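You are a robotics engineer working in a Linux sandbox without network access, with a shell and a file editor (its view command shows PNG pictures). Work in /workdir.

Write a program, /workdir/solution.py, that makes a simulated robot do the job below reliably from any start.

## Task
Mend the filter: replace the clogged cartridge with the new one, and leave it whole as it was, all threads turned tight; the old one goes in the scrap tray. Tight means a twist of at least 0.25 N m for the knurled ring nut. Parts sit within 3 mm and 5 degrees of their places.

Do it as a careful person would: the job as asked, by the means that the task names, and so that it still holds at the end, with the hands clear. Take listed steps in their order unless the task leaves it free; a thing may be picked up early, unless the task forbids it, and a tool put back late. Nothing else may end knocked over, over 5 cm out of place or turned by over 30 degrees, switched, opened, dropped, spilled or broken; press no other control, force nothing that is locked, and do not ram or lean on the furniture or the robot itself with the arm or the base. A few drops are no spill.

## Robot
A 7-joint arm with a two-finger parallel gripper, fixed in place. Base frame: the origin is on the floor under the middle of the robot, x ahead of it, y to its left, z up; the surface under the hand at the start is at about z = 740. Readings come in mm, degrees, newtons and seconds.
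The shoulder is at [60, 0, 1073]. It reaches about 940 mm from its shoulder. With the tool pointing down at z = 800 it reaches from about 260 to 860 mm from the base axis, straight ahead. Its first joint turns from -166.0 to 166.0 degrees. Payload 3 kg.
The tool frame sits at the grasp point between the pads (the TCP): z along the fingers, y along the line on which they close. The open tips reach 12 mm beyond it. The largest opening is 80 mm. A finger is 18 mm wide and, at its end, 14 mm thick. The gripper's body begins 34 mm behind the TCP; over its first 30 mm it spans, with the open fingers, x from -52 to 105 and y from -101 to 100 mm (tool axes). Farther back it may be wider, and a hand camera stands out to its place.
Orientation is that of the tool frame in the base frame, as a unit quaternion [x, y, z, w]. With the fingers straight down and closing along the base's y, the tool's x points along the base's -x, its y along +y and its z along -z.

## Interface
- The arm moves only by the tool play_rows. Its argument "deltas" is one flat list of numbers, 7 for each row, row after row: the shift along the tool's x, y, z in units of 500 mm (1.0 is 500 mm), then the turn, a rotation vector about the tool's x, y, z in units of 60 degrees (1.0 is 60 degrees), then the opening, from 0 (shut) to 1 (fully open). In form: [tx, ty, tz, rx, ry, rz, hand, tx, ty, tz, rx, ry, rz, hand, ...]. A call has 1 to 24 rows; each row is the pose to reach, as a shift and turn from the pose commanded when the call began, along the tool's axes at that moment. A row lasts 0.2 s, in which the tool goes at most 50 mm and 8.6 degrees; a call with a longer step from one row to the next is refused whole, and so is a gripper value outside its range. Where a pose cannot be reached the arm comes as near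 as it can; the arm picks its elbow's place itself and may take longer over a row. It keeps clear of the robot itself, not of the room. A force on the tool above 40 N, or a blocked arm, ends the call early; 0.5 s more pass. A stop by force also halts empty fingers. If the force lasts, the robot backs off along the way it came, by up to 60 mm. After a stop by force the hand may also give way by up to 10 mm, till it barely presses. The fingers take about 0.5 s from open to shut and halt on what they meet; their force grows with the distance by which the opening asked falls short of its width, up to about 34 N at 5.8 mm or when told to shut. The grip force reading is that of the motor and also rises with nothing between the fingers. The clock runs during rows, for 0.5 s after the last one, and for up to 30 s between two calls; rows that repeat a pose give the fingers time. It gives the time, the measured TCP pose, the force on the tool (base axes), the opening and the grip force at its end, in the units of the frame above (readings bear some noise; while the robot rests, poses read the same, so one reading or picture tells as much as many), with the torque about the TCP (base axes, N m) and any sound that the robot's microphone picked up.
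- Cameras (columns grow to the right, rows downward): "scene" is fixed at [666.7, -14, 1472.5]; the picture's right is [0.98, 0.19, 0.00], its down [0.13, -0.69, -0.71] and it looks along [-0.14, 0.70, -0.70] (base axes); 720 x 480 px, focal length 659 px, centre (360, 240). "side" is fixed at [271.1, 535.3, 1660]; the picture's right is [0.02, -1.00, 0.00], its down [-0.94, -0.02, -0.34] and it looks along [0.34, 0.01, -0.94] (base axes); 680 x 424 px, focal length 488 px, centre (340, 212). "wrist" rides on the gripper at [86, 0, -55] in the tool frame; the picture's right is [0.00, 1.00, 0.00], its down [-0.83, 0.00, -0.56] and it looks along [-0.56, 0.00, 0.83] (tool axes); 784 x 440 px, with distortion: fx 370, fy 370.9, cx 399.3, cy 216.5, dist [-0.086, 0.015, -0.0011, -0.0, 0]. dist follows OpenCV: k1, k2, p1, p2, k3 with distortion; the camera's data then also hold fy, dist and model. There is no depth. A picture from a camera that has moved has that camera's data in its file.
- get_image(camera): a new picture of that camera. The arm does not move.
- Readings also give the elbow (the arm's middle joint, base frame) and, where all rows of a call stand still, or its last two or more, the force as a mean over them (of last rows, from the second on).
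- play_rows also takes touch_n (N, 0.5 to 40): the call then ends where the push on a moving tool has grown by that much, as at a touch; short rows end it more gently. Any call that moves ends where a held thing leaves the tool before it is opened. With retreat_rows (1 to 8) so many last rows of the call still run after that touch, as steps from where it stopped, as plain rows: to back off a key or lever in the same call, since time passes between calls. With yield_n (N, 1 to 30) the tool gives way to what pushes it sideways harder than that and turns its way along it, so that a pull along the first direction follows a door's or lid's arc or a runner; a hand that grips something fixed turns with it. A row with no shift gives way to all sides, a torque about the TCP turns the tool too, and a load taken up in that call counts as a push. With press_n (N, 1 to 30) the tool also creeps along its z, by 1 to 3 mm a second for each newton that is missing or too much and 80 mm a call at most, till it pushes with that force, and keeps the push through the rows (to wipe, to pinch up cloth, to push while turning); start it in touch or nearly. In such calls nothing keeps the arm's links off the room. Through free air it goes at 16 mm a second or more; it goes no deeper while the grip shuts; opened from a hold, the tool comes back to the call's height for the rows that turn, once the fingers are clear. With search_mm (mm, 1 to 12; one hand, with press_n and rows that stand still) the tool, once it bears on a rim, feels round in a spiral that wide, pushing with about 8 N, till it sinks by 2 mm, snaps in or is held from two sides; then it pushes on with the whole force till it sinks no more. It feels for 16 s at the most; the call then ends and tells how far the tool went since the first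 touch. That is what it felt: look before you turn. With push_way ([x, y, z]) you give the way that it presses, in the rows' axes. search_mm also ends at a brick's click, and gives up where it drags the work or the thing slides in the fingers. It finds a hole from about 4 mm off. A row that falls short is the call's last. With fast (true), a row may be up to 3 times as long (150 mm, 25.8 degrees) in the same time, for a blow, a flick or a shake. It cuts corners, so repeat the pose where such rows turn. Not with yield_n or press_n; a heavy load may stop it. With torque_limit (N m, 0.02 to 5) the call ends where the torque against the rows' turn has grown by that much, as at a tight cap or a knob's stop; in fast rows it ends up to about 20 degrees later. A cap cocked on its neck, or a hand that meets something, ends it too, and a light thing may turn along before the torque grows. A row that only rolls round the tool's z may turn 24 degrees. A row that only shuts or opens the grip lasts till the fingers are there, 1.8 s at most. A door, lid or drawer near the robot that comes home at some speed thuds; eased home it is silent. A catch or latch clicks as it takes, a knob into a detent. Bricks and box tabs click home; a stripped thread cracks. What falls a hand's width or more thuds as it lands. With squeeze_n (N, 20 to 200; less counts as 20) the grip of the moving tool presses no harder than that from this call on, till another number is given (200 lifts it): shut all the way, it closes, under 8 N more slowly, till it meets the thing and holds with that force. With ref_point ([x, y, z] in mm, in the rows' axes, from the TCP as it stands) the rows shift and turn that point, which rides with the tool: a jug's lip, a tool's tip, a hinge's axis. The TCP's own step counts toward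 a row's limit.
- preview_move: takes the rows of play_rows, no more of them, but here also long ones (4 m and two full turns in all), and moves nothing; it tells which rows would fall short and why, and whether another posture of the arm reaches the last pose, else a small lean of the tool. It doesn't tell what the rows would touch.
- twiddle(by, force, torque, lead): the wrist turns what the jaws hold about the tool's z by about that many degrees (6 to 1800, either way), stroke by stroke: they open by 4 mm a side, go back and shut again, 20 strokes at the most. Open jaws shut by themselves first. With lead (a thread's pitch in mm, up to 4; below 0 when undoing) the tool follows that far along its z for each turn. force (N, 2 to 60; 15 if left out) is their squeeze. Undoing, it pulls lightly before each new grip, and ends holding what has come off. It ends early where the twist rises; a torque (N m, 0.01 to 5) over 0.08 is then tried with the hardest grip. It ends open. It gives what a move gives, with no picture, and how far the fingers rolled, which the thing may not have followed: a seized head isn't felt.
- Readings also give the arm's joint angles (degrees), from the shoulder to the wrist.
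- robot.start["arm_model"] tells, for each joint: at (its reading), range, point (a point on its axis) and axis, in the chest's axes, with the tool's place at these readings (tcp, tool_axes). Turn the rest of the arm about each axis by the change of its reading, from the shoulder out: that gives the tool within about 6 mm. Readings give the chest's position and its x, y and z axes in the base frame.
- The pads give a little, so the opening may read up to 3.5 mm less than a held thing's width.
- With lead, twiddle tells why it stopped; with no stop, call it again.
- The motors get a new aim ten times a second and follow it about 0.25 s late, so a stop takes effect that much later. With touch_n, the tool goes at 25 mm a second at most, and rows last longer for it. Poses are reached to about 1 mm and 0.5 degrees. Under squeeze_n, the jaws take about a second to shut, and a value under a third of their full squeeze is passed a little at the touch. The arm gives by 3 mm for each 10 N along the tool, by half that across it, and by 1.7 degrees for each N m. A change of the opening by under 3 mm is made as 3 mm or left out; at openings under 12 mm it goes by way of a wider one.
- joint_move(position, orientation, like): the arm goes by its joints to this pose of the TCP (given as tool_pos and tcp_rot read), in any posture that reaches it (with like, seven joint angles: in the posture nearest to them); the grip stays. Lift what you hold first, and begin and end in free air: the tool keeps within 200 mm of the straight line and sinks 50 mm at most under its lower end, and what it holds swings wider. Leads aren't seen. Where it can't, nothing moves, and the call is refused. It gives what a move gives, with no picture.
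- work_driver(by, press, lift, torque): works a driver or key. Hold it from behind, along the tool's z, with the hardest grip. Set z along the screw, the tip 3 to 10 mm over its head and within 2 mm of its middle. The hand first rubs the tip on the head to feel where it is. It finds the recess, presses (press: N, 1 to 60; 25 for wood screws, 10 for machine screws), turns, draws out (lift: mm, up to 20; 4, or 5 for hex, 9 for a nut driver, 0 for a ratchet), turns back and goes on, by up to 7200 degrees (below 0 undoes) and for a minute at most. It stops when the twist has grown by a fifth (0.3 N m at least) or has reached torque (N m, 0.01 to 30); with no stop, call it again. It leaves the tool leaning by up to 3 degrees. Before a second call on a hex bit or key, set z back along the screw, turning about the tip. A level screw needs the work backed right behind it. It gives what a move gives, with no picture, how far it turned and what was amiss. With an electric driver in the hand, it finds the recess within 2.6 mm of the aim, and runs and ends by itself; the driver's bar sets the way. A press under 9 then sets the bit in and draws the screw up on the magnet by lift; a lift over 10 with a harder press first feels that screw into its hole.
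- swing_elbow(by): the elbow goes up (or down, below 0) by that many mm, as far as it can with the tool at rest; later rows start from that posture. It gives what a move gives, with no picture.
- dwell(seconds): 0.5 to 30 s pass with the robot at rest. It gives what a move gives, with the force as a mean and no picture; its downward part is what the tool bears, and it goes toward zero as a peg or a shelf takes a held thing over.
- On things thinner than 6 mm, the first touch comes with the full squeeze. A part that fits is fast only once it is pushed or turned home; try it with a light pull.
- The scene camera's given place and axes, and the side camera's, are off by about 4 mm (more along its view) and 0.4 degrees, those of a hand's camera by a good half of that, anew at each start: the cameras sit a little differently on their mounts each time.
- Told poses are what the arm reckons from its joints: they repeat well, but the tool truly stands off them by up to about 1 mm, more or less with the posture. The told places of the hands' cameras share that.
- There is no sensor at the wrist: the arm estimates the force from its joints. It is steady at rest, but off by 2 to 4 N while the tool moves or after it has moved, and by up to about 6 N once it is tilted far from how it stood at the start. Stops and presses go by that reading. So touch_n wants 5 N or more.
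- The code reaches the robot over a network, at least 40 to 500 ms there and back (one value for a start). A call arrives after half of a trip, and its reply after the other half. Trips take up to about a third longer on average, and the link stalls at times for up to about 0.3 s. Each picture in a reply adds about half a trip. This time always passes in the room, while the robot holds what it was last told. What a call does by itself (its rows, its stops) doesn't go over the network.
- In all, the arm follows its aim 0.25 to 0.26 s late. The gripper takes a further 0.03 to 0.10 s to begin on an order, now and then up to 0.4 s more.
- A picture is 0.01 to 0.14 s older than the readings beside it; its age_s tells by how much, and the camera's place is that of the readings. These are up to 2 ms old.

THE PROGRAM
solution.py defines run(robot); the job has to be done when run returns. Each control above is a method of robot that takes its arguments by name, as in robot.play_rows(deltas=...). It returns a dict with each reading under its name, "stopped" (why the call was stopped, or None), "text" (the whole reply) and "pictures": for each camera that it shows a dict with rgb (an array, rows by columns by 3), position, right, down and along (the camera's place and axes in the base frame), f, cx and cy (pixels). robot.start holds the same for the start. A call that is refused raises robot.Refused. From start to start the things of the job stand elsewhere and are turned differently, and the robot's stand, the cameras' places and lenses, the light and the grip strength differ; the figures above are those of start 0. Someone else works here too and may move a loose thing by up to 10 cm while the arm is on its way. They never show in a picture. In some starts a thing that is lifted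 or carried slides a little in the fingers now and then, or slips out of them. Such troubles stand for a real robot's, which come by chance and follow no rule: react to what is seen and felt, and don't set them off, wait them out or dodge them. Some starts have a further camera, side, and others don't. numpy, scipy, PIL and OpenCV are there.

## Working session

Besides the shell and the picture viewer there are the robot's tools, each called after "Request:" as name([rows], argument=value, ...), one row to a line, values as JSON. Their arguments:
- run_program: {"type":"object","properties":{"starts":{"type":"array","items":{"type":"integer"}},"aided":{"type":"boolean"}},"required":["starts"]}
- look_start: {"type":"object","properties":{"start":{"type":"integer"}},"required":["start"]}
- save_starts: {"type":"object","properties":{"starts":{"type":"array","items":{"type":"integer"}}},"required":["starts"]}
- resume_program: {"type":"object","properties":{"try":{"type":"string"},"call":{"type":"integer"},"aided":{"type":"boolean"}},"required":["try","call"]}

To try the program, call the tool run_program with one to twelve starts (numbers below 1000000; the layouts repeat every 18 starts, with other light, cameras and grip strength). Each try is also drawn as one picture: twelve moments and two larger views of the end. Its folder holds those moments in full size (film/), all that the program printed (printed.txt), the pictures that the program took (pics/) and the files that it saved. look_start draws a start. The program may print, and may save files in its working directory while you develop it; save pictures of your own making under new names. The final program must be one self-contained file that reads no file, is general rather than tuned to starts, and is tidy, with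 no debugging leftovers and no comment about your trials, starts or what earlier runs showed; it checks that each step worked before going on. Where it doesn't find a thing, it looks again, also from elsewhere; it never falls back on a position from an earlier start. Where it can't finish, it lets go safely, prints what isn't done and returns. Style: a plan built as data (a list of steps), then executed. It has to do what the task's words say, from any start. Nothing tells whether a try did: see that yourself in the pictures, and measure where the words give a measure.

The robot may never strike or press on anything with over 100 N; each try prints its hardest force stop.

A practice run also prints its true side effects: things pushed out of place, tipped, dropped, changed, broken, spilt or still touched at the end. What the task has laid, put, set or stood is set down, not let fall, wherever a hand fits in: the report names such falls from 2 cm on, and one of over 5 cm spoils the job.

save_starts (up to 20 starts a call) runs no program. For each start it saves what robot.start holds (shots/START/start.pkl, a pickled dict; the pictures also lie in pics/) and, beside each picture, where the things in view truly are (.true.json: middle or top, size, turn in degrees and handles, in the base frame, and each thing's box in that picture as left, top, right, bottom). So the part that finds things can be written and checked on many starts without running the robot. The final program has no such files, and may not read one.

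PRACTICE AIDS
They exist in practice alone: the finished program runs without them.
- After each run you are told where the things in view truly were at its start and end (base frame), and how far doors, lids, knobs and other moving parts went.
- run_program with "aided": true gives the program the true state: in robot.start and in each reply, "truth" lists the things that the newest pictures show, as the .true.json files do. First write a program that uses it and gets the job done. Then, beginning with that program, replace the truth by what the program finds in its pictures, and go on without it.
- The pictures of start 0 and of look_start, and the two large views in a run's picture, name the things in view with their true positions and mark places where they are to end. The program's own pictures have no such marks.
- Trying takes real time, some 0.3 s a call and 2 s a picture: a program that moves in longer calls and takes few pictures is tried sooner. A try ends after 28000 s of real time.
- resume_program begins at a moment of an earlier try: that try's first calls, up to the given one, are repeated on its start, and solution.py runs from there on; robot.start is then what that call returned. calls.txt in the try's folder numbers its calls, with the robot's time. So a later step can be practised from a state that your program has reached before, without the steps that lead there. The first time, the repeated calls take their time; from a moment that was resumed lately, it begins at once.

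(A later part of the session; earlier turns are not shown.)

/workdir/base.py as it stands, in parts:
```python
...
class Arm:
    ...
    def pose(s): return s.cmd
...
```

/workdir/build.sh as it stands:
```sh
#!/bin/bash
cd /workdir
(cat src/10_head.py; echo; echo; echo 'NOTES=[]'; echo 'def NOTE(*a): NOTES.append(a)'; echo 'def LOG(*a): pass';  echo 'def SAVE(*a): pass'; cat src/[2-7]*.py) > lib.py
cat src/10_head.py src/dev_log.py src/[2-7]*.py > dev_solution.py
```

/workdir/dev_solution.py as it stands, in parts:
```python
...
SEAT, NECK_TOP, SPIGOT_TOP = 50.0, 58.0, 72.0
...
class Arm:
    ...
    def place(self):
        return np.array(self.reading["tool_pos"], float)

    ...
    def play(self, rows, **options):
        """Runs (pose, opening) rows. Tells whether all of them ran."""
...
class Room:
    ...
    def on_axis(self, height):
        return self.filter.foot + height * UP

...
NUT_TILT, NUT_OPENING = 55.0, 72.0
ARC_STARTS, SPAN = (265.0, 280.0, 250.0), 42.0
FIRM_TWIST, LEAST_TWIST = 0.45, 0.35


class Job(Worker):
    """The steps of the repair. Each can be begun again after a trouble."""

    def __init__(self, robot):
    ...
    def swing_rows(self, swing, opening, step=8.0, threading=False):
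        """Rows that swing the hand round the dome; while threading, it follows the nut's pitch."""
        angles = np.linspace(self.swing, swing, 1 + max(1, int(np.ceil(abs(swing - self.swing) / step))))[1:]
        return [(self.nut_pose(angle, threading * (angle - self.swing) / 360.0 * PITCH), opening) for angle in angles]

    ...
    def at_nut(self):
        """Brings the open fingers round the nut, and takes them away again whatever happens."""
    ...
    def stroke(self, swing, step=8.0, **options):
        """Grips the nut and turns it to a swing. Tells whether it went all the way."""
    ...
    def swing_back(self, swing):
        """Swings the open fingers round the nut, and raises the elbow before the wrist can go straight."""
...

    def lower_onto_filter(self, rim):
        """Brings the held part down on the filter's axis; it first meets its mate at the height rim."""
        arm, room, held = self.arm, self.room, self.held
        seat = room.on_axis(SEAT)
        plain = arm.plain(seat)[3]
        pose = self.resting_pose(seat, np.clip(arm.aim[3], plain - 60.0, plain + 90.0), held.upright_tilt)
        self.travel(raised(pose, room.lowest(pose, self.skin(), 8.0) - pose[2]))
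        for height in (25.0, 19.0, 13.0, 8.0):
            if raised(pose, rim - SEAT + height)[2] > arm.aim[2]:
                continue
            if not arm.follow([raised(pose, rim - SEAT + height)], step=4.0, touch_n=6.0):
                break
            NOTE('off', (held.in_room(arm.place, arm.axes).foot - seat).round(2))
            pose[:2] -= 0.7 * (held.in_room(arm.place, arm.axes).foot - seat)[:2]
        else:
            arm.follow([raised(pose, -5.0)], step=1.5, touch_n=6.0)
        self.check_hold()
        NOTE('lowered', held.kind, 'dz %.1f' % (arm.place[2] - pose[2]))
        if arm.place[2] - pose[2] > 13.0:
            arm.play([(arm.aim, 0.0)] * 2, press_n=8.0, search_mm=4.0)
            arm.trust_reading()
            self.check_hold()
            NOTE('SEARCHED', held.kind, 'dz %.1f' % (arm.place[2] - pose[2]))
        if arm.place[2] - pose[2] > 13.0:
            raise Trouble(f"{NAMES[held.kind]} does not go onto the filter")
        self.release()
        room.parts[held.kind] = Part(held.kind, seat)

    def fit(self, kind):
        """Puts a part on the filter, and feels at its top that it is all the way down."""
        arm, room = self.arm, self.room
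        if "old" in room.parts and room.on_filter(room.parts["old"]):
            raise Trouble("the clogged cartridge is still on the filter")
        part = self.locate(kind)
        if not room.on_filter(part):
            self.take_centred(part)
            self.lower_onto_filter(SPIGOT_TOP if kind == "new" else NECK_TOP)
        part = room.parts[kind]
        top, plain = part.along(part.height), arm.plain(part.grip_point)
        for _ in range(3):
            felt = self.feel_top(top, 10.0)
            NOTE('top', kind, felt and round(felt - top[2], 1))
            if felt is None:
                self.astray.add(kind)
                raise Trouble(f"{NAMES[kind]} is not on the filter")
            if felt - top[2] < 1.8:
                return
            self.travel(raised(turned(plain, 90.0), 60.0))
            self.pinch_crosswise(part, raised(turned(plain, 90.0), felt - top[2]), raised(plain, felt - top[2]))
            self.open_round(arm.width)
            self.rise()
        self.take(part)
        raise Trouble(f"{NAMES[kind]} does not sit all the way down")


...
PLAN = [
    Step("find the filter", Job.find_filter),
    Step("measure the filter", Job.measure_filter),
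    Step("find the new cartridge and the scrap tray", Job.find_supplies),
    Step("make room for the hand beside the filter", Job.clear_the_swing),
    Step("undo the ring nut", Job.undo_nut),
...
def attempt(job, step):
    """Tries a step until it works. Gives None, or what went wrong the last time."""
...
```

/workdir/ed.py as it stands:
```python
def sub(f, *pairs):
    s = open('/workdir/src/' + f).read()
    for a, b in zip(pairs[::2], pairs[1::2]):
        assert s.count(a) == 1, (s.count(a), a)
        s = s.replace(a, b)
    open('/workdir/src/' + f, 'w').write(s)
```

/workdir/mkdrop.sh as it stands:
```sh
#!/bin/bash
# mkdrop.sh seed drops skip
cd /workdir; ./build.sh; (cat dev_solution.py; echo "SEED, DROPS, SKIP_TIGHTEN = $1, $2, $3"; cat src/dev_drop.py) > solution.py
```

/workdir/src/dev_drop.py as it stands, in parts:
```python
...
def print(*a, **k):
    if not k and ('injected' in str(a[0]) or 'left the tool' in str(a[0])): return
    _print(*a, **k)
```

```bash
cd /workdir && python3 - <<'E'
import sys; sys.path.insert(0,'/workdir')
from ed import sub
sub('70_job.py',
'''    def lower_onto_filter(self, rim):
        """Brings the held part down on the filter's axis; it first meets its mate at the height rim."""
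        arm, room, held = self.arm, self.room, self.held
        seat = room.on_axis(SEAT)
''','''    def lower_onto_filter(self):
        """Brings the held part down on the filter's axis, and lets go once it is caught there."""
        arm, room, held = self.arm, self.room, self.held
        seat, rim, slack = room.on_axis(SEAT), FIRST_TOUCH[held.kind], CAUGHT_WITHIN[held.kind]
''',
'''        if arm.place[2] - pose[2] > 13.0:
            arm.play(''','''        if arm.place[2] - pose[2] > slack:
            arm.play(''',
'''        if arm.place[2] - pose[2] > 13.0:
            raise''','''        if arm.place[2] - pose[2] > slack:
            raise''',
'''self.lower_onto_filter(SPIGOT_TOP if kind == "new" else NECK_TOP)''','''self.lower_onto_filter()''',
'''FIRM_TWIST, LEAST_TWIST = 0.45, 0.35
''','''FIRM_TWIST, LEAST_TWIST = 0.45, 0.35

# The height at which a part first meets its mate, and how far above its seat it can no longer topple.
FIRST_TOUCH = {"new": SPIGOT_TOP, "dome": NECK_TOP}
CAUGHT_WITHIN = {"new": 16.0, "dome": 28.0}
''')
E
./build.sh; (cat dev_solution.py; cat <<'E'


def run(robot):
    job = Job(robot); arm = job.arm
    for step in PLAN[:3]:
        attempt(job, step)
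    def yaw():
        return [round(t['yaw'],1) for t in arm.reading.get('truth') or [] if t['name']=='knurled ring nut']
    def profile(name, a, b, n):
        job.swing_back(a)
        out=[]
        for s in np.linspace(a,b,n+1)[1:]:
            job.stroke(s, 0.75)
            out.append((round(s,1), arm.twist, yaw()))
            if len(out)>3 and b<a and min(o[1] for o in out[-2:])>1.1: break
        print(name, ' '.join('%s:%.2f%s'%o for o in out))
    def idle(name,a,b,n):
        job.swing_back(a); out=[]
        for s in np.linspace(a,b,n+1)[1:]:
            arm.play(job.swing_rows(s, NUT_OPENING, 0.75)); out.append(arm.twist)
        print(name, out)
    with job.at_nut():
        idle('idle undo',0,12,8)
        profile('undo',0,42,28)
        profile('undo2',0,21,14)
        idle('idle tighten',42,30,8)
        profile('tighten',42,0,28)
        profile('tighten2',42,0,28)
        profile('undo3',0,21,14)
E
) > solution.py
```

```text
(no output)
```

Request:
run_program(starts=[301,307], aided=true)

```text
start 301: the program ran to its end; ended at 222 s after 186 calls; force stops 0; side effects: none; picture: runs/028_start301/film.png
truly, at the start (base frame, mm): new cartridge middle [603.0, 164.0, 767.0], turned -18.0 degrees; filter dome middle [594.0, 382.0, 827.0], turned -45.0 degrees; knurled ring nut middle [594.0, 382.0, 793.0], turned -45.0 degrees; clogged cartridge middle [594.0, 382.0, 817.0], turned -45.0 degrees; oilf scrap top [476.0, 562.0, 744.0], turned -9.0 degrees; scrap tray middle [476.0, 562.0, 754.0], turned -9.0 degrees
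truly, at the end (base frame, mm): new cartridge middle [603.0, 164.0, 767.0], turned -18.0 degrees; filter dome middle [594.0, 382.0, 827.0], turned -45.0 degrees; knurled ring nut middle [594.0, 382.0, 794.0], turned -28.0 degrees; clogged cartridge middle [594.0, 382.0, 817.0], turned -45.0 degrees; oilf scrap top [476.0, 562.0, 744.0], turned -9.0 degrees; scrap tray middle [476.0, 562.0, 754.0], turned -9.0 degrees; leaflet middle [869.0, 577.0, 873.0], turned -37.0 degrees
idle undo [0.2, 0.08, 0.18, 0.31, 0.11, 0.23, 0.23, 0.36]
undo 1.5:0.17[-45.0] 3.0:0.25[-43.0] 4.5:0.20[-42.0] 6.0:0.20[-41.0] 7.5:0.18[-39.0] 9.0:0.20[-38.0] 10.5:0.14[-36.0] 12.0:0.23[-34.0] 13.5:0.21[-33.0] 15.0:0.24[-32.0] 16.5:0.26[-30.0] 18.0:0.20[-29.0] 19.5:0.29[-27.0] 21.0:0.30[-26.0] 22.5:0.23[-24.0] 24.0:0.32[-22.0] 25.5:0.27[-21.0] 27.0:0.29[-20.0] 28.5:0.46[-18.0] 30.0:0.48[-16.0] 31.5:0.49[-15.0] 33.0:0.37[-14.0] 34.5:0.42[-12.0] 36.0:0.41[-11.0] 37.5:0.40[-9.0] 39.0:0.33[-8.0] 40.5:0.40[-6.0] 42.0:0.26[-5.0]
undo2 1.5:0.26[-3.0] 3.0:0.24[-2.0] 4.5:0.33[0.0] 6.0:0.36[2.0] 7.5:0.31[3.0] 9.0:0.28[4.0] 10.5:0.33[6.0] 12.0:0.33[7.0] 13.5:0.30[9.0] 15.0:0.30[10.0] 16.5:0.26[12.0] 18.0:0.19[14.0] 19.5:0.23[15.0] 21.0:0.19[17.0]
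idle tighten [0.33, 0.32, 0.27, 0.27, 0.27, 0.39, 0.31, 0.4]
tighten 40.5:0.23[15.0] 39.0:0.28[14.0] 37.5:0.17[12.0] 36.0:0.26[11.0] 34.5:0.33[9.0] 33.0:0.28[8.0] 31.5:0.37[7.0] 30.0:0.29[5.0] 28.5:0.29[3.0] 27.0:0.14[2.0] 25.5:0.24[1.0] 24.0:0.18[-1.0] 22.5:0.27[-2.0] 21.0:0.15[-4.0] 19.5:0.08[-6.0] 18.0:0.14[-7.0] 16.5:0.18[-9.0] 15.0:0.22[-10.0] 13.5:0.19[-12.0] 12.0:0.30[-13.0] 10.5:0.24[-14.0] 9.0:0.39[-16.0] 7.5:0.44[-17.0] 6.0:0.37[-19.0] 4.5:0.35[-20.0] 3.0:0.21[-22.0] 1.5:0.34[-23.0] 0.0:0.17[-25.0]
tighten2 40.5:0.23[-26.0] 39.0:0.29[-27.0] 37.5:0.22[-29.0] 36.0:0.19[-30.0] 34.5:0.29[-32.0] 33.0:0.33[-33.0] 31.5:0.25[-35.0] 30.0:0.33[-36.0] 28.5:0.35[-38.0] 27.0:0.38[-39.0] 25.5:0.36[-41.0] 24.0:0.29[-43.0] 22.5:0.36[-44.0] 21.0:0.61[-45.0] 19.5:0.81[-46.0] 18.0:1.04[-48.0] 16.5:1.07[-48.0] 15.0:0.76[-48.0] 13.5:1.07[-49.0] 12.0:0.99[-49.0] 10.5:1.00[-49.0] 9.0:1.08[-49.0] 7.5:0.65[-49.0] 6.0:0.55[-49.0] 4.5:0.46[-49.0] 3.0:0.44[-49.0] 1.5:0.51[-49.0] 0.0:0.68[-49.0]
undo3 1.5:-0.40[-49.0] 3.0:-0.09[-47.0] 4.5:0.17[-45.0] 6.0:0.49[-43.0] 7.5:0.47[-42.0] 9.0:0.47[-40.0] 10.5:0.34[-39.0] 12.0:0.33[-37.0] 13.5:0.38[-36.0] 15.0:0.25[-34.0] 16.5:0.30[-33.0] 18.0:0.19[-31.0] 19.5:0.23[-29.0] 21.0:0.20[-28.0]

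start 307: the program ran to its end; ended at 210 s after 188 calls; force stops 0; side effects: none; picture: runs/028_start307/film.png
truly, at the start (base frame, mm): new cartridge middle [539.0, -56.0, 767.0], turned 127.0 degrees; filter dome middle [640.0, -50.0, 827.0], turned -90.0 degrees; knurled ring nut middle [640.0, -50.0, 793.0], turned -90.0 degrees; clogged cartridge middle [640.0, -50.0, 817.0], turned -90.0 degrees; oilf scrap top [671.0, 145.0, 744.0], turned -66.0 degrees; scrap tray middle [671.0, 145.0, 754.0], turned -66.0 degrees
truly, at the end (base frame, mm): new cartridge middle [539.0, -56.0, 767.0], turned 127.0 degrees; filter dome middle [640.0, -50.0, 827.0], turned -90.0 degrees; knurled ring nut middle [640.0, -50.0, 793.0], turned -94.0 degrees; clogged cartridge middle [640.0, -50.0, 817.0], turned -90.0 degrees; oilf scrap top [671.0, 145.0, 744.0], turned -66.0 degrees; scrap tray middle [671.0, 145.0, 754.0], turned -66.0 degrees; leaflet middle [934.0, -117.0, 873.0], turned -92.0 degrees
idle undo [-0.04, -0.15, 0.05, -0.01, -0.11, -0.14, -0.2, -0.04]
undo 1.5:0.01[-89.0] 3.0:-0.01[-87.0] 4.5:-0.10[-86.0] 6.0:-0.14[-84.0] 7.5:-0.11[-82.0] 9.0:-0.16[-81.0] 10.5:-0.13[-79.0] 12.0:-0.09[-78.0] 13.5:0.03[-76.0] 15.0:0.12[-75.0] 16.5:0.04[-73.0] 18.0:0.02[-72.0] 19.5:-0.06[-71.0] 21.0:0.01[-69.0] 22.5:0.10[-67.0] 24.0:0.06[-66.0] 25.5:-0.01[-64.0] 27.0:0.07[-63.0] 28.5:-0.06[-61.0] 30.0:0.11[-60.0] 31.5:0.12[-58.0] 33.0:-0.03[-57.0] 34.5:0.13[-56.0] 36.0:0.23[-54.0] 37.5:0.21[-52.0] 39.0:0.30[-51.0] 40.5:0.17[-49.0] 42.0:0.10[-48.0]
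undo2 1.5:-0.20[-46.0] 3.0:-0.02[-44.0] 4.5:-0.07[-43.0] 6.0:-0.05[-41.0] 7.5:-0.14[-40.0] 9.0:-0.15[-38.0] 10.5:-0.11[-37.0] 12.0:-0.07[-36.0] 13.5:-0.22[-34.0] 15.0:-0.12[-32.0] 16.5:-0.19[-31.0] 18.0:-0.07[-29.0] 19.5:0.06[-28.0] 21.0:0.19[-26.0]
idle tighten [-0.12, -0.04, -0.25, -0.2, -0.09, -0.02, -0.03, -0.07]
tighten 40.5:-0.01[-27.0] 39.0:0.01[-29.0] 37.5:-0.02[-30.0] 36.0:0.11[-32.0] 34.5:0.10[-33.0] 33.0:0.03[-35.0] 31.5:0.04[-36.0] 30.0:0.04[-38.0] 28.5:-0.13[-40.0] 27.0:-0.14[-41.0] 25.5:0.00[-43.0] 24.0:-0.12[-44.0] 22.5:-0.16[-45.0] 21.0:-0.16[-47.0] 19.5:-0.27[-48.0] 18.0:0.06[-50.0] 16.5:-0.04[-51.0] 15.0:0.19[-53.0] 13.5:0.14[-54.0] 12.0:0.13[-56.0] 10.5:-0.16[-57.0] 9.0:-0.24[-59.0] 7.5:-0.37[-60.0] 6.0:-0.21[-62.0] 4.5:-0.19[-63.0] 3.0:-0.12[-65.0] 1.5:-0.18[-66.0] 0.0:-0.02[-68.0]
tighten2 40.5:0.12[-69.0] 39.0:-0.05[-71.0] 37.5:0.22[-72.0] 36.0:-0.14[-74.0] 34.5:-0.07[-75.0] 33.0:-0.11[-77.0] 31.5:-0.13[-79.0] 30.0:-0.32[-80.0] 28.5:-0.01[-82.0] 27.0:0.02[-83.0] 25.5:-0.05[-85.0] 24.0:0.08[-86.0] 22.5:0.15[-87.0] 21.0:0.13[-89.0] 19.5:0.25[-90.0] 18.0:0.41[-91.0] 16.5:0.63[-93.0] 15.0:0.74[-94.0] 13.5:0.77[-94.0] 12.0:0.36[-94.0] 10.5:0.59[-94.0] 9.0:0.32[-94.0] 7.5:0.23[-94.0] 6.0:0.23[-94.0] 4.5:0.14[-94.0] 3.0:0.20[-94.0] 1.5:0.12[-94.0] 0.0:-0.02[-94.0]
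undo3 1.5:-0.73[-94.0] 3.0:-0.77[-94.0] 4.5:-0.89[-94.0] 6.0:-0.93[-94.0] 7.5:-0.88[-94.0] 9.0:-0.83[-94.0] 10.5:-0.76[-94.0] 12.0:-0.53[-94.0] 13.5:-0.59[-94.0] 15.0:-0.60[-94.0] 16.5:-0.35[-94.0] 18.0:-0.46[-94.0] 19.5:-0.75[-94.0] 21.0:-0.86[-94.0]
```

```bash
cd /workdir && (cat dev_solution.py; cat <<'E'


def run(robot):
    job = Job(robot); arm = job.arm
    def yaw():
        return [(t['name'][:8], t['centre'], t['yaw'], t.get('foot_top_z')) for t in arm.reading.get('truth') or [] if t['name'] in('knurled ring nut','filter dome')]
    for step in PLAN[:5]:
        attempt(job, step)
    print('free', job.undone, yaw())
    if job.room.filter.foot[1] < 0:
        attempt(job, PLAN[5]); job.room.parts['new_']=job.room.parts.pop('old'); job.room.parts['new_'].kind='new'
        del job.room.parts['new_']
        attempt(job, PLAN[8])
        print('back', yaw())
    attempt(job, PLAN[10])
    print('tight', job.undone, yaw())
    with job.at_nut():
        out=[]
        for s in np.linspace(0,15,11)[1:]:
            job.stroke(s, 0.75)
            out.append((round(s,1), arm.twist, [t['yaw'] for t in arm.reading['truth'] if t['name']=='knurled ring nut']))
        print(' '.join('%s:%.2f%s'%o for o in out))
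    print([t for t in arm.reading['truth'] if t['name']=='knurled ring nut'])
E
) > solution.py
```

```text
(no output)
```

Request:
run_program(starts=[301,309,308,310], aided=true)

```text
start 301: the program ran to its end; ended at 772 s after 390 calls; force stops 0; side effects: none; picture: runs/029_start301/film.png
truly, at the start (base frame, mm): new cartridge middle [603.0, 164.0, 767.0], turned -18.0 degrees; filter dome middle [594.0, 382.0, 827.0], turned -45.0 degrees; knurled ring nut middle [594.0, 382.0, 793.0], turned -45.0 degrees; clogged cartridge middle [594.0, 382.0, 817.0], turned -45.0 degrees; oilf scrap top [476.0, 562.0, 744.0], turned -9.0 degrees; scrap tray middle [476.0, 562.0, 754.0], turned -9.0 degrees
truly, at the end (base frame, mm): new cartridge middle [603.0, 164.0, 767.0], turned -18.0 degrees; filter dome middle [594.0, 382.0, 827.0], turned -45.0 degrees; knurled ring nut middle [594.0, 382.0, 794.0], turned -14.0 degrees; clogged cartridge middle [594.0, 382.0, 817.0], turned -45.0 degrees; oilf scrap top [476.0, 562.0, 744.0], turned -9.0 degrees; scrap tray middle [476.0, 562.0, 754.0], turned -9.0 degrees; leaflet middle [869.0, 577.0, 873.0], turned -37.0 degrees
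free 2016.0 [('filter d', [594.0, 382.0, 827.0], -45.0, [790.0, 864.0]), ('knurled ', [594.0, 382.0, 804.0], 172.0, [795.0, 813.0])]
tight 12.00469977231478 [('filter d', [594.0, 382.0, 827.0], -45.0, [790.0, 864.0]), ('knurled ', [594.0, 382.0, 793.0], -26.0, [784.0, 802.0])]
1.5:-0.13[-26.0] 3.0:-0.14[-26.0] 4.5:-0.24[-26.0] 6.0:-0.26[-24.0] 7.5:0.14[-22.0] 9.0:0.14[-20.0] 10.5:0.22[-19.0] 12.0:0.21[-17.0] 13.5:0.23[-16.0] 15.0:0.16[-14.0]
[{'name': 'knurled ring nut', 'centre': [594.0, 382.0, 794.0], 'size': [60.0, 60.0, 18.0], 'yaw': -14.0, 'tilt': 0, 'foot_top_z': [785.0, 803.0]}]

start 309: the program ran to its end; ended at 912 s after 394 calls; force stops 0; side effects: none; picture: runs/029_start309/film.png
truly, at the start (base frame, mm): new cartridge middle [682.0, 276.0, 767.0], turned 169.0 degrees; filter dome middle [594.0, 382.0, 827.0], turned -45.0 degrees; knurled ring nut middle [594.0, 382.0, 793.0], turned -45.0 degrees; clogged cartridge middle [594.0, 382.0, 817.0], turned -45.0 degrees; oilf scrap top [426.0, 487.0, 744.0], turned -40.0 degrees; scrap tray middle [426.0, 487.0, 754.0], turned -40.0 degrees
truly, at the end (base frame, mm): new cartridge middle [682.0, 276.0, 767.0], turned 169.0 degrees; filter dome middle [594.0, 382.0, 827.0], turned -45.0 degrees; knurled ring nut middle [594.0, 382.0, 794.0], turned -17.0 degrees; clogged cartridge middle [594.0, 382.0, 817.0], turned -45.0 degrees; oilf scrap top [426.0, 487.0, 744.0], turned -40.0 degrees; scrap tray middle [426.0, 487.0, 754.0], turned -40.0 degrees; leaflet middle [715.0, 632.0, 873.0], turned -48.0 degrees
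free 2016.0 [('filter d', [594.0, 382.0, 827.0], -45.0, [790.0, 864.0]), ('knurled ', [594.0, 382.0, 804.0], 167.0, [795.0, 813.0])]
tight 0.5330980082210885 [('filter d', [594.0, 382.0, 827.0], -45.0, [790.0, 864.0]), ('knurled ', [594.0, 382.0, 793.0], -32.0, [784.0, 802.0])]
1.5:-0.76[-32.0] 3.0:-0.25[-30.0] 4.5:0.07[-28.0] 6.0:-0.09[-26.0] 7.5:-0.07[-25.0] 9.0:0.14[-23.0] 10.5:0.21[-22.0] 12.0:0.23[-20.0] 13.5:0.34[-19.0] 15.0:0.21[-17.0]
[{'name': 'knurled ring nut', 'centre': [594.0, 382.0, 794.0], 'size': [60.0, 60.0, 18.0], 'yaw': -17.0, 'tilt': 0, 'foot_top_z': [785.0, 803.0]}]

start 308: the program ran to its end; ended at 1007 s after 461 calls; force stops 0; side effects: none; picture: runs/029_start308/film.png
truly, at the start (base frame, mm): new cartridge middle [775.0, -322.0, 767.0], turned 144.0 degrees; filter dome middle [640.0, -150.0, 827.0], turned -90.0 degrees; knurled ring nut middle [640.0, -150.0, 793.0], turned -90.0 degrees; clogged cartridge middle [640.0, -150.0, 817.0], turned -90.0 degrees; oilf scrap top [579.0, 111.0, 744.0], turned -63.0 degrees; scrap tray middle [579.0, 111.0, 754.0], turned -63.0 degrees
truly, at the end (base frame, mm): new cartridge middle [775.0, -322.0, 767.0], turned 144.0 degrees; filter dome middle [641.0, -150.0, 827.0], turned -93.0 degrees; knurled ring nut middle [640.0, -150.0, 794.0], turned -83.0 degrees; clogged cartridge middle [640.0, -150.0, 817.0], turned -90.0 degrees; oilf scrap top [579.0, 111.0, 744.0], turned -63.0 degrees; scrap tray middle [579.0, 111.0, 754.0], turned -63.0 degrees; leaflet middle [971.0, -214.0, 873.0], turned -90.0 degrees
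free 1974.0 [('filter d', [640.0, -150.0, 827.0], -90.0, [790.0, 864.0]), ('knurled ', [640.0, -150.0, 804.0], 90.0, [795.0, 813.0])]
back [('filter d', [641.0, -150.0, 827.0], -93.0, [790.0, 864.0]), ('knurled ', [640.0, -150.0, 804.0], 86.0, [795.0, 813.0])]
tight -28.131343662710208 [('filter d', [641.0, -150.0, 827.0], -93.0, [790.0, 864.0]), ('knurled ', [640.0, -150.0, 793.0], -97.0, [784.0, 802.0])]
1.5:-0.43[-97.0] 3.0:-0.19[-95.0] 4.5:0.06[-93.0] 6.0:0.27[-92.0] 7.5:0.18[-90.0] 9.0:0.25[-89.0] 10.5:0.15[-87.0] 12.0:0.22[-85.0] 13.5:0.38[-84.0] 15.0:0.23[-83.0]
[{'name': 'knurled ring nut', 'centre': [640.0, -150.0, 794.0], 'size': [60.0, 60.0, 18.0], 'yaw': -83.0, 'tilt': 0, 'foot_top_z': [785.0, 803.0]}]

start 310: the program ran to its end; ended at 1088 s after 471 calls; force stops 0; side effects: none; picture: runs/029_start310/film.png
truly, at the start (base frame, mm): new cartridge middle [654.0, -174.0, 767.0], turned -79.0 degrees; filter dome middle [640.0, -50.0, 827.0], turned -90.0 degrees; knurled ring nut middle [640.0, -50.0, 793.0], turned -90.0 degrees; clogged cartridge middle [640.0, -50.0, 817.0], turned -90.0 degrees; oilf scrap top [655.0, 142.0, 744.0], turned -74.0 degrees; scrap tray middle [655.0, 142.0, 754.0], turned -74.0 degrees
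truly, at the end (base frame, mm): new cartridge middle [654.0, -174.0, 767.0], turned -79.0 degrees; filter dome middle [640.0, -50.0, 827.0], turned -90.0 degrees; knurled ring nut middle [640.0, -50.0, 794.0], turned -47.0 degrees; clogged cartridge middle [640.0, -50.0, 817.0], turned -90.0 degrees; oilf scrap top [655.0, 142.0, 744.0], turned -74.0 degrees; scrap tray middle [655.0, 142.0, 754.0], turned -74.0 degrees; leaflet middle [876.0, -147.0, 873.0], turned -98.0 degrees
free 2016.0 [('filter d', [640.0, -50.0, 827.0], -90.0, [790.0, 864.0]), ('knurled ', [640.0, -50.0, 804.0], 129.0, [795.0, 813.0])]
back [('filter d', [640.0, -50.0, 827.0], -90.0, [790.0, 864.0]), ('knurled ', [640.0, -50.0, 804.0], 128.0, [795.0, 813.0])]
tight 5.248842017051118 [('filter d', [640.0, -50.0, 827.0], -90.0, [790.0, 864.0]), ('knurled ', [640.0, -50.0, 793.0], -55.0, [784.0, 802.0])]
1.5:-0.46[-55.0] 3.0:-0.40[-55.0] 4.5:-0.24[-55.0] 6.0:-0.34[-55.0] 7.5:-0.54[-55.0] 9.0:-0.71[-54.0] 10.5:-0.38[-52.0] 12.0:-0.27[-50.0] 13.5:-0.17[-49.0] 15.0:-0.19[-47.0]
[{'name': 'knurled ring nut', 'centre': [640.0, -50.0, 794.0], 'size': [60.0, 60.0, 18.0], 'yaw': -47.0, 'tilt': 0, 'foot_top_z': [785.0, 803.0]}]
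```

```bash
cd /workdir && ./mkdrop.sh 5 1 True && tail -22 solution.py | head -5
```

```text
        self.trust_reading()
        return False
    return _play(self, rows, **options)
Arm.play = _slipping_play
ATTEMPTS = 7
```

Request:
run_program(starts=[400,401,402,403,404,405,406,407,408,409,410,411], aided=true)

```text
start 400: the program ran to its end; ended at 980 s after 544 calls; force stops 0; side effects: none; picture: runs/030_start400/film.png
truly, at the start (base frame, mm): new cartridge middle [654.0, -174.0, 767.0], turned -79.0 degrees; filter dome middle [640.0, -50.0, 827.0], turned -90.0 degrees; knurled ring nut middle [640.0, -50.0, 793.0], turned -90.0 degrees; clogged cartridge middle [640.0, -50.0, 817.0], turned -90.0 degrees; oilf scrap top [655.0, 142.0, 744.0], turned -74.0 degrees
truly, at the end (base frame, mm): new cartridge middle [640.0, -50.0, 817.0], turned -168.0 degrees; filter dome middle [641.0, -50.0, 827.0], turned -80.0 degrees; knurled ring nut middle [640.0, -50.0, 804.0], turned 127.0 degrees; clogged cartridge middle [656.0, 142.0, 771.0], turned -86.0 degrees; oilf scrap top [655.0, 142.0, 744.0], turned -74.0 degrees; scrap tray middle [655.0, 142.0, 754.0], turned -74.0 degrees; leaflet middle [876.0, -147.0, 873.0], turned -98.0 degrees

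start 401: the program ran to its end; ended at 810 s after 529 calls; force stops 0; side effects: none; picture: runs/030_start401/film.png
truly, at the start (base frame, mm): new cartridge middle [522.0, 338.0, 767.0], turned -121.0 degrees; filter dome middle [594.0, 453.0, 827.0], turned -45.0 degrees; knurled ring nut middle [594.0, 453.0, 793.0], turned -45.0 degrees; clogged cartridge middle [594.0, 453.0, 817.0], turned -45.0 degrees; oilf scrap top [442.0, 611.0, 744.0], turned -11.0 degrees; scrap tray middle [442.0, 611.0, 754.0], turned -11.0 degrees
truly, at the end (base frame, mm): new cartridge middle [594.0, 453.0, 817.0], turned -124.0 degrees; filter dome middle [594.0, 453.0, 827.0], turned -49.0 degrees; knurled ring nut middle [594.0, 453.0, 804.0], turned 142.0 degrees; clogged cartridge middle [444.0, 612.0, 759.0], turned -48.0 degrees; oilf scrap top [441.0, 612.0, 744.0], turned -12.0 degrees; scrap tray middle [441.0, 612.0, 754.0], turned -12.0 degrees
Trouble while trying to fit the new cartridge: the new cartridge is no longer where it was

start 402: the program ran to its end; ended at 1445 s after 988 calls; force stops 0; side effects: none; picture: runs/030_start402/film.png
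truly, at the start (base frame, mm): new cartridge middle [564.0, -715.0, 767.0], turned 64.0 degrees; filter dome middle [523.0, -594.0, 827.0], turned -135.0 degrees; knurled ring nut middle [523.0, -594.0, 793.0], turned -135.0 degrees; clogged cartridge middle [523.0, -594.0, 817.0], turned -135.0 degrees; oilf scrap top [571.0, -369.0, 744.0], turned -94.0 degrees; scrap tray middle [571.0, -369.0, 754.0], turned -94.0 degrees
truly, at the end (base frame, mm): new cartridge middle [523.0, -594.0, 817.0], turned 79.0 degrees; filter dome middle [546.0, -466.0, 763.0], turned 52.0 degrees; knurled ring nut middle [439.0, -509.0, 749.0], turned 0.0 degrees; clogged cartridge middle [570.0, -372.0, 771.0], turned -122.0 degrees; oilf scrap top [571.0, -369.0, 744.0], turned -94.0 degrees; scrap tray middle [571.0, -369.0, 754.0], turned -94.0 degrees
Trouble while trying to fit the new cartridge: the new cartridge is no longer where it was
Trouble while trying to fit the new cartridge: the new cartridge is no longer where it was
Trouble while trying to fit the new cartridge: the new cartridge is no longer where it was
Trouble while trying to put the dome and its nut back: the dome is nowhere to be seen
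Trouble while trying to put the dome and its nut back: the dome is nowhere to be seen
Trouble while trying to put the dome and its nut back: the dome is nowhere to be seen
Trouble while trying to put the dome and its nut back: the dome is nowhere to be seen
Trouble while trying to put the dome and its nut back: the dome is nowhere to be seen
Trouble while trying to put the dome and its nut back: the dome is nowhere to be seen
Not done put the dome and its nut back the dome is nowhere to be seen

start 403: the program ran to its end; ended at 781 s after 493 calls; force stops 0; side effects: none; picture: runs/030_start403/film.png
truly, at the start (base frame, mm): new cartridge middle [543.0, -407.0, 767.0], turned -72.0 degrees; filter dome middle [640.0, -150.0, 827.0], turned -90.0 degrees; knurled ring nut middle [640.0, -150.0, 793.0], turned -90.0 degrees; clogged cartridge middle [640.0, -150.0, 817.0], turned -90.0 degrees; oilf scrap top [638.0, 96.0, 744.0], turned -71.0 degrees
truly, at the end (base frame, mm): new cartridge middle [640.0, -150.0, 817.0], turned -28.0 degrees; filter dome middle [640.0, -150.0, 827.0], turned -99.0 degrees; knurled ring nut middle [640.0, -150.0, 804.0], turned 110.0 degrees; clogged cartridge middle [640.0, 96.0, 771.0], turned -82.0 degrees; oilf scrap top [638.0, 96.0, 744.0], turned -71.0 degrees; scrap tray middle [638.0, 96.0, 754.0], turned -71.0 degrees; leaflet middle [855.0, -245.0, 873.0], turned -108.0 degrees

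start 404: the program ran to its end; ended at 928 s after 491 calls; force stops 0; side effects: none; picture: runs/030_start404/film.png
truly, at the start (base frame, mm): new cartridge middle [694.0, -441.0, 767.0], turned 73.0 degrees; filter dome middle [640.0, -200.0, 827.0], turned -90.0 degrees; knurled ring nut middle [640.0, -200.0, 793.0], turned -90.0 degrees; clogged cartridge middle [640.0, -200.0, 817.0], turned -90.0 degrees; oilf scrap top [567.0, 39.0, 744.0], turned -55.0 degrees
truly, at the end (base frame, mm): new cartridge middle [641.0, -200.0, 817.0], turned 75.0 degrees; filter dome middle [640.0, -200.0, 827.0], turned -98.0 degrees; knurled ring nut middle [640.0, -200.0, 804.0], turned 155.0 degrees; clogged cartridge middle [573.0, 33.0, 771.0], turned -68.0 degrees; oilf scrap top [567.0, 39.0, 744.0], turned -55.0 degrees; scrap tray middle [567.0, 39.0, 754.0], turned -55.0 degrees

start 405: the program ran to its end; ended at 1172 s after 689 calls; force stops 0; side effects: none; picture: runs/030_start405/film.png
truly, at the start (base frame, mm): new cartridge middle [607.0, 378.0, 767.0], turned -37.0 degrees; filter dome middle [594.0, 523.0, 827.0], turned -45.0 degrees; knurled ring nut middle [594.0, 523.0, 793.0], turned -45.0 degrees; clogged cartridge middle [594.0, 523.0, 817.0], turned -45.0 degrees; oilf scrap top [344.0, 663.0, 744.0], turned -14.0 degrees
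truly, at the end (base frame, mm): new cartridge middle [593.0, 523.0, 817.0], turned -42.0 degrees; filter dome middle [594.0, 524.0, 827.0], turned -50.0 degrees; knurled ring nut middle [594.0, 523.0, 804.0], turned 171.0 degrees; clogged cartridge middle [397.0, 774.0, 759.0], turned 156.0 degrees; oilf scrap top [354.0, 757.0, 744.0], turned 66.0 degrees; leaflet middle [671.0, 749.0, 873.0], turned -49.0 degrees
Trouble while trying to put the clogged cartridge in the scrap tray: the clogged cartridge is not in the tray
Trouble while trying to put the clogged cartridge in the scrap tray: the clogged cartridge is not in the tray
Trouble while trying to put the clogged cartridge in the scrap tray: the clogged cartridge is not in the tray

start 406: the program ran to its end; ended at 1014 s after 606 calls; force stops 0; side effects: none; picture: runs/030_start406/film.png
truly, at the start (base frame, mm): new cartridge middle [679.0, 233.0, 767.0], turned 116.0 degrees; filter dome middle [590.0, 250.0, 827.0], turned -90.0 degrees; knurled ring nut middle [590.0, 250.0, 793.0], turned -90.0 degrees; clogged cartridge middle [590.0, 250.0, 817.0], turned -90.0 degrees; oilf scrap top [592.0, 420.0, 744.0], turned -101.0 degrees
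truly, at the end (base frame, mm): new cartridge middle [679.0, 233.0, 767.0], turned 116.0 degrees; filter dome middle [463.0, 246.0, 774.0], turned -74.0 degrees; knurled ring nut middle [455.0, 256.0, 749.0], turned 51.0 degrees; clogged cartridge middle [590.0, 250.0, 817.0], turned -90.0 degrees; oilf scrap top [592.0, 420.0, 744.0], turned -101.0 degrees; scrap tray middle [592.0, 420.0, 754.0], turned -101.0 degrees
Trouble while trying to set the dome and its nut aside: the dome is nowhere to be seen
Trouble while trying to set the dome and its nut aside: the dome is nowhere to be seen
Trouble while trying to set the dome and its nut aside: the dome is nowhere to be seen
Trouble while trying to set the dome and its nut aside: the dome is nowhere to be seen
Trouble while trying to set the dome and its nut aside: the dome is nowhere to be seen
Trouble while trying to set the dome and its nut aside: the dome is nowhere to be seen
Not done set the dome and its nut aside the dome is nowhere to be seen

start 407: the program ran to its end; ended at 911 s after 561 calls; force stops 0; side effects: none; picture: runs/030_start407/film.png
truly, at the start (base frame, mm): new cartridge middle [602.0, 274.0, 767.0], turned 145.0 degrees; filter dome middle [665.0, 382.0, 827.0], turned -45.0 degrees; knurled ring nut middle [665.0, 382.0, 793.0], turned -45.0 degrees; clogged cartridge middle [665.0, 382.0, 817.0], turned -45.0 degrees; oilf scrap top [515.0, 508.0, 744.0], turned -4.0 degrees; scrap tray middle [515.0, 508.0, 754.0], turned -4.0 degrees
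truly, at the end (base frame, mm): new cartridge middle [665.0, 382.0, 817.0], turned -28.0 degrees; filter dome middle [665.0, 382.0, 827.0], turned -19.0 degrees; knurled ring nut middle [665.0, 382.0, 804.0], turned 167.0 degrees; clogged cartridge middle [513.0, 504.0, 759.0], turned 137.0 degrees; oilf scrap top [514.0, 509.0, 744.0], turned -5.0 degrees; scrap tray middle [514.0, 509.0, 754.0], turned -5.0 degrees

start 408: the program ran to its end; ended at 952 s after 562 calls; force stops 0; side effects: none; picture: runs/030_start408/film.png
truly, at the start (base frame, mm): new cartridge middle [683.0, 608.0, 767.0], turned -142.0 degrees; filter dome middle [559.0, 488.0, 827.0], turned -45.0 degrees; knurled ring nut middle [559.0, 488.0, 793.0], turned -45.0 degrees; clogged cartridge middle [559.0, 488.0, 817.0], turned -45.0 degrees; oilf scrap top [454.0, 628.0, 744.0], turned -40.0 degrees
truly, at the end (base frame, mm): new cartridge middle [559.0, 488.0, 817.0], turned 148.0 degrees; filter dome middle [558.0, 489.0, 827.0], turned -37.0 degrees; knurled ring nut middle [559.0, 488.0, 804.0], turned 172.0 degrees; clogged cartridge middle [451.0, 645.0, 759.0], turned -77.0 degrees; oilf scrap top [454.0, 628.0, 744.0], turned -40.0 degrees; scrap tray middle [454.0, 628.0, 754.0], turned -40.0 degrees

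start 409: the program ran to its end; ended at 785 s after 473 calls; force stops 0; side effects: none; picture: runs/030_start409/film.png
truly, at the start (base frame, mm): new cartridge middle [603.0, 164.0, 767.0], turned -18.0 degrees; filter dome middle [594.0, 382.0, 827.0], turned -45.0 degrees; knurled ring nut middle [594.0, 382.0, 793.0], turned -45.0 degrees; clogged cartridge middle [594.0, 382.0, 817.0], turned -45.0 degrees; oilf scrap top [476.0, 562.0, 744.0], turned -9.0 degrees; scrap tray middle [476.0, 562.0, 754.0], turned -9.0 degrees
truly, at the end (base frame, mm): new cartridge middle [594.0, 382.0, 817.0], turned -16.0 degrees; filter dome middle [594.0, 382.0, 827.0], turned -45.0 degrees; knurled ring nut middle [594.0, 382.0, 804.0], turned 175.0 degrees; clogged cartridge middle [480.0, 568.0, 759.0], turned 173.0 degrees; oilf scrap top [476.0, 563.0, 744.0], turned -8.0 degrees; scrap tray middle [476.0, 563.0, 754.0], turned -8.0 degrees

start 410: the program ran to its end; ended at 788 s after 520 calls; force stops 0; side effects: none; picture: runs/030_start410/film.png
truly, at the start (base frame, mm): new cartridge middle [818.0, 270.0, 767.0], turned 118.0 degrees; filter dome middle [665.0, 382.0, 827.0], turned -45.0 degrees; knurled ring nut middle [665.0, 382.0, 793.0], turned -45.0 degrees; clogged cartridge middle [665.0, 382.0, 817.0], turned -45.0 degrees; oilf scrap top [412.0, 497.0, 744.0], turned -10.0 degrees; scrap tray middle [412.0, 497.0, 754.0], turned -10.0 degrees
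truly, at the end (base frame, mm): new cartridge middle [664.0, 382.0, 817.0], turned 118.0 degrees; filter dome middle [665.0, 382.0, 827.0], turned -48.0 degrees; knurled ring nut middle [665.0, 382.0, 804.0], turned -166.0 degrees; clogged cartridge middle [443.0, 509.0, 759.0], turned -58.0 degrees; oilf scrap top [412.0, 497.0, 744.0], turned -10.0 degrees; scrap tray middle [412.0, 497.0, 754.0], turned -10.0 degrees; leaflet middle [856.0, 520.0, 873.0], turned -29.0 degrees
Trouble while trying to put the clogged cartridge in the scrap tray: the clogged cartridge is no longer where it was

start 411: the program ran to its end; ended at 992 s after 562 calls; force stops 0; side effects: none; picture: runs/030_start411/film.png
truly, at the start (base frame, mm): new cartridge middle [688.0, 402.0, 767.0], turned -92.0 degrees; filter dome middle [594.0, 523.0, 827.0], turned -45.0 degrees; knurled ring nut middle [594.0, 523.0, 793.0], turned -45.0 degrees; clogged cartridge middle [594.0, 523.0, 817.0], turned -45.0 degrees; oilf scrap top [491.0, 680.0, 744.0], turned -54.0 degrees
truly, at the end (base frame, mm): new cartridge middle [594.0, 523.0, 817.0], turned -68.0 degrees; filter dome middle [594.0, 524.0, 827.0], turned -118.0 degrees; knurled ring nut middle [594.0, 523.0, 804.0], turned 94.0 degrees; clogged cartridge middle [494.0, 682.0, 759.0], turned 131.0 degrees; oilf scrap top [491.0, 680.0, 744.0], turned -54.0 degrees; scrap tray middle [491.0, 680.0, 754.0], turned -54.0 degrees
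Trouble while trying to put the clogged cartridge in the scrap tray: the hand cannot get at the clogged cartridge
```

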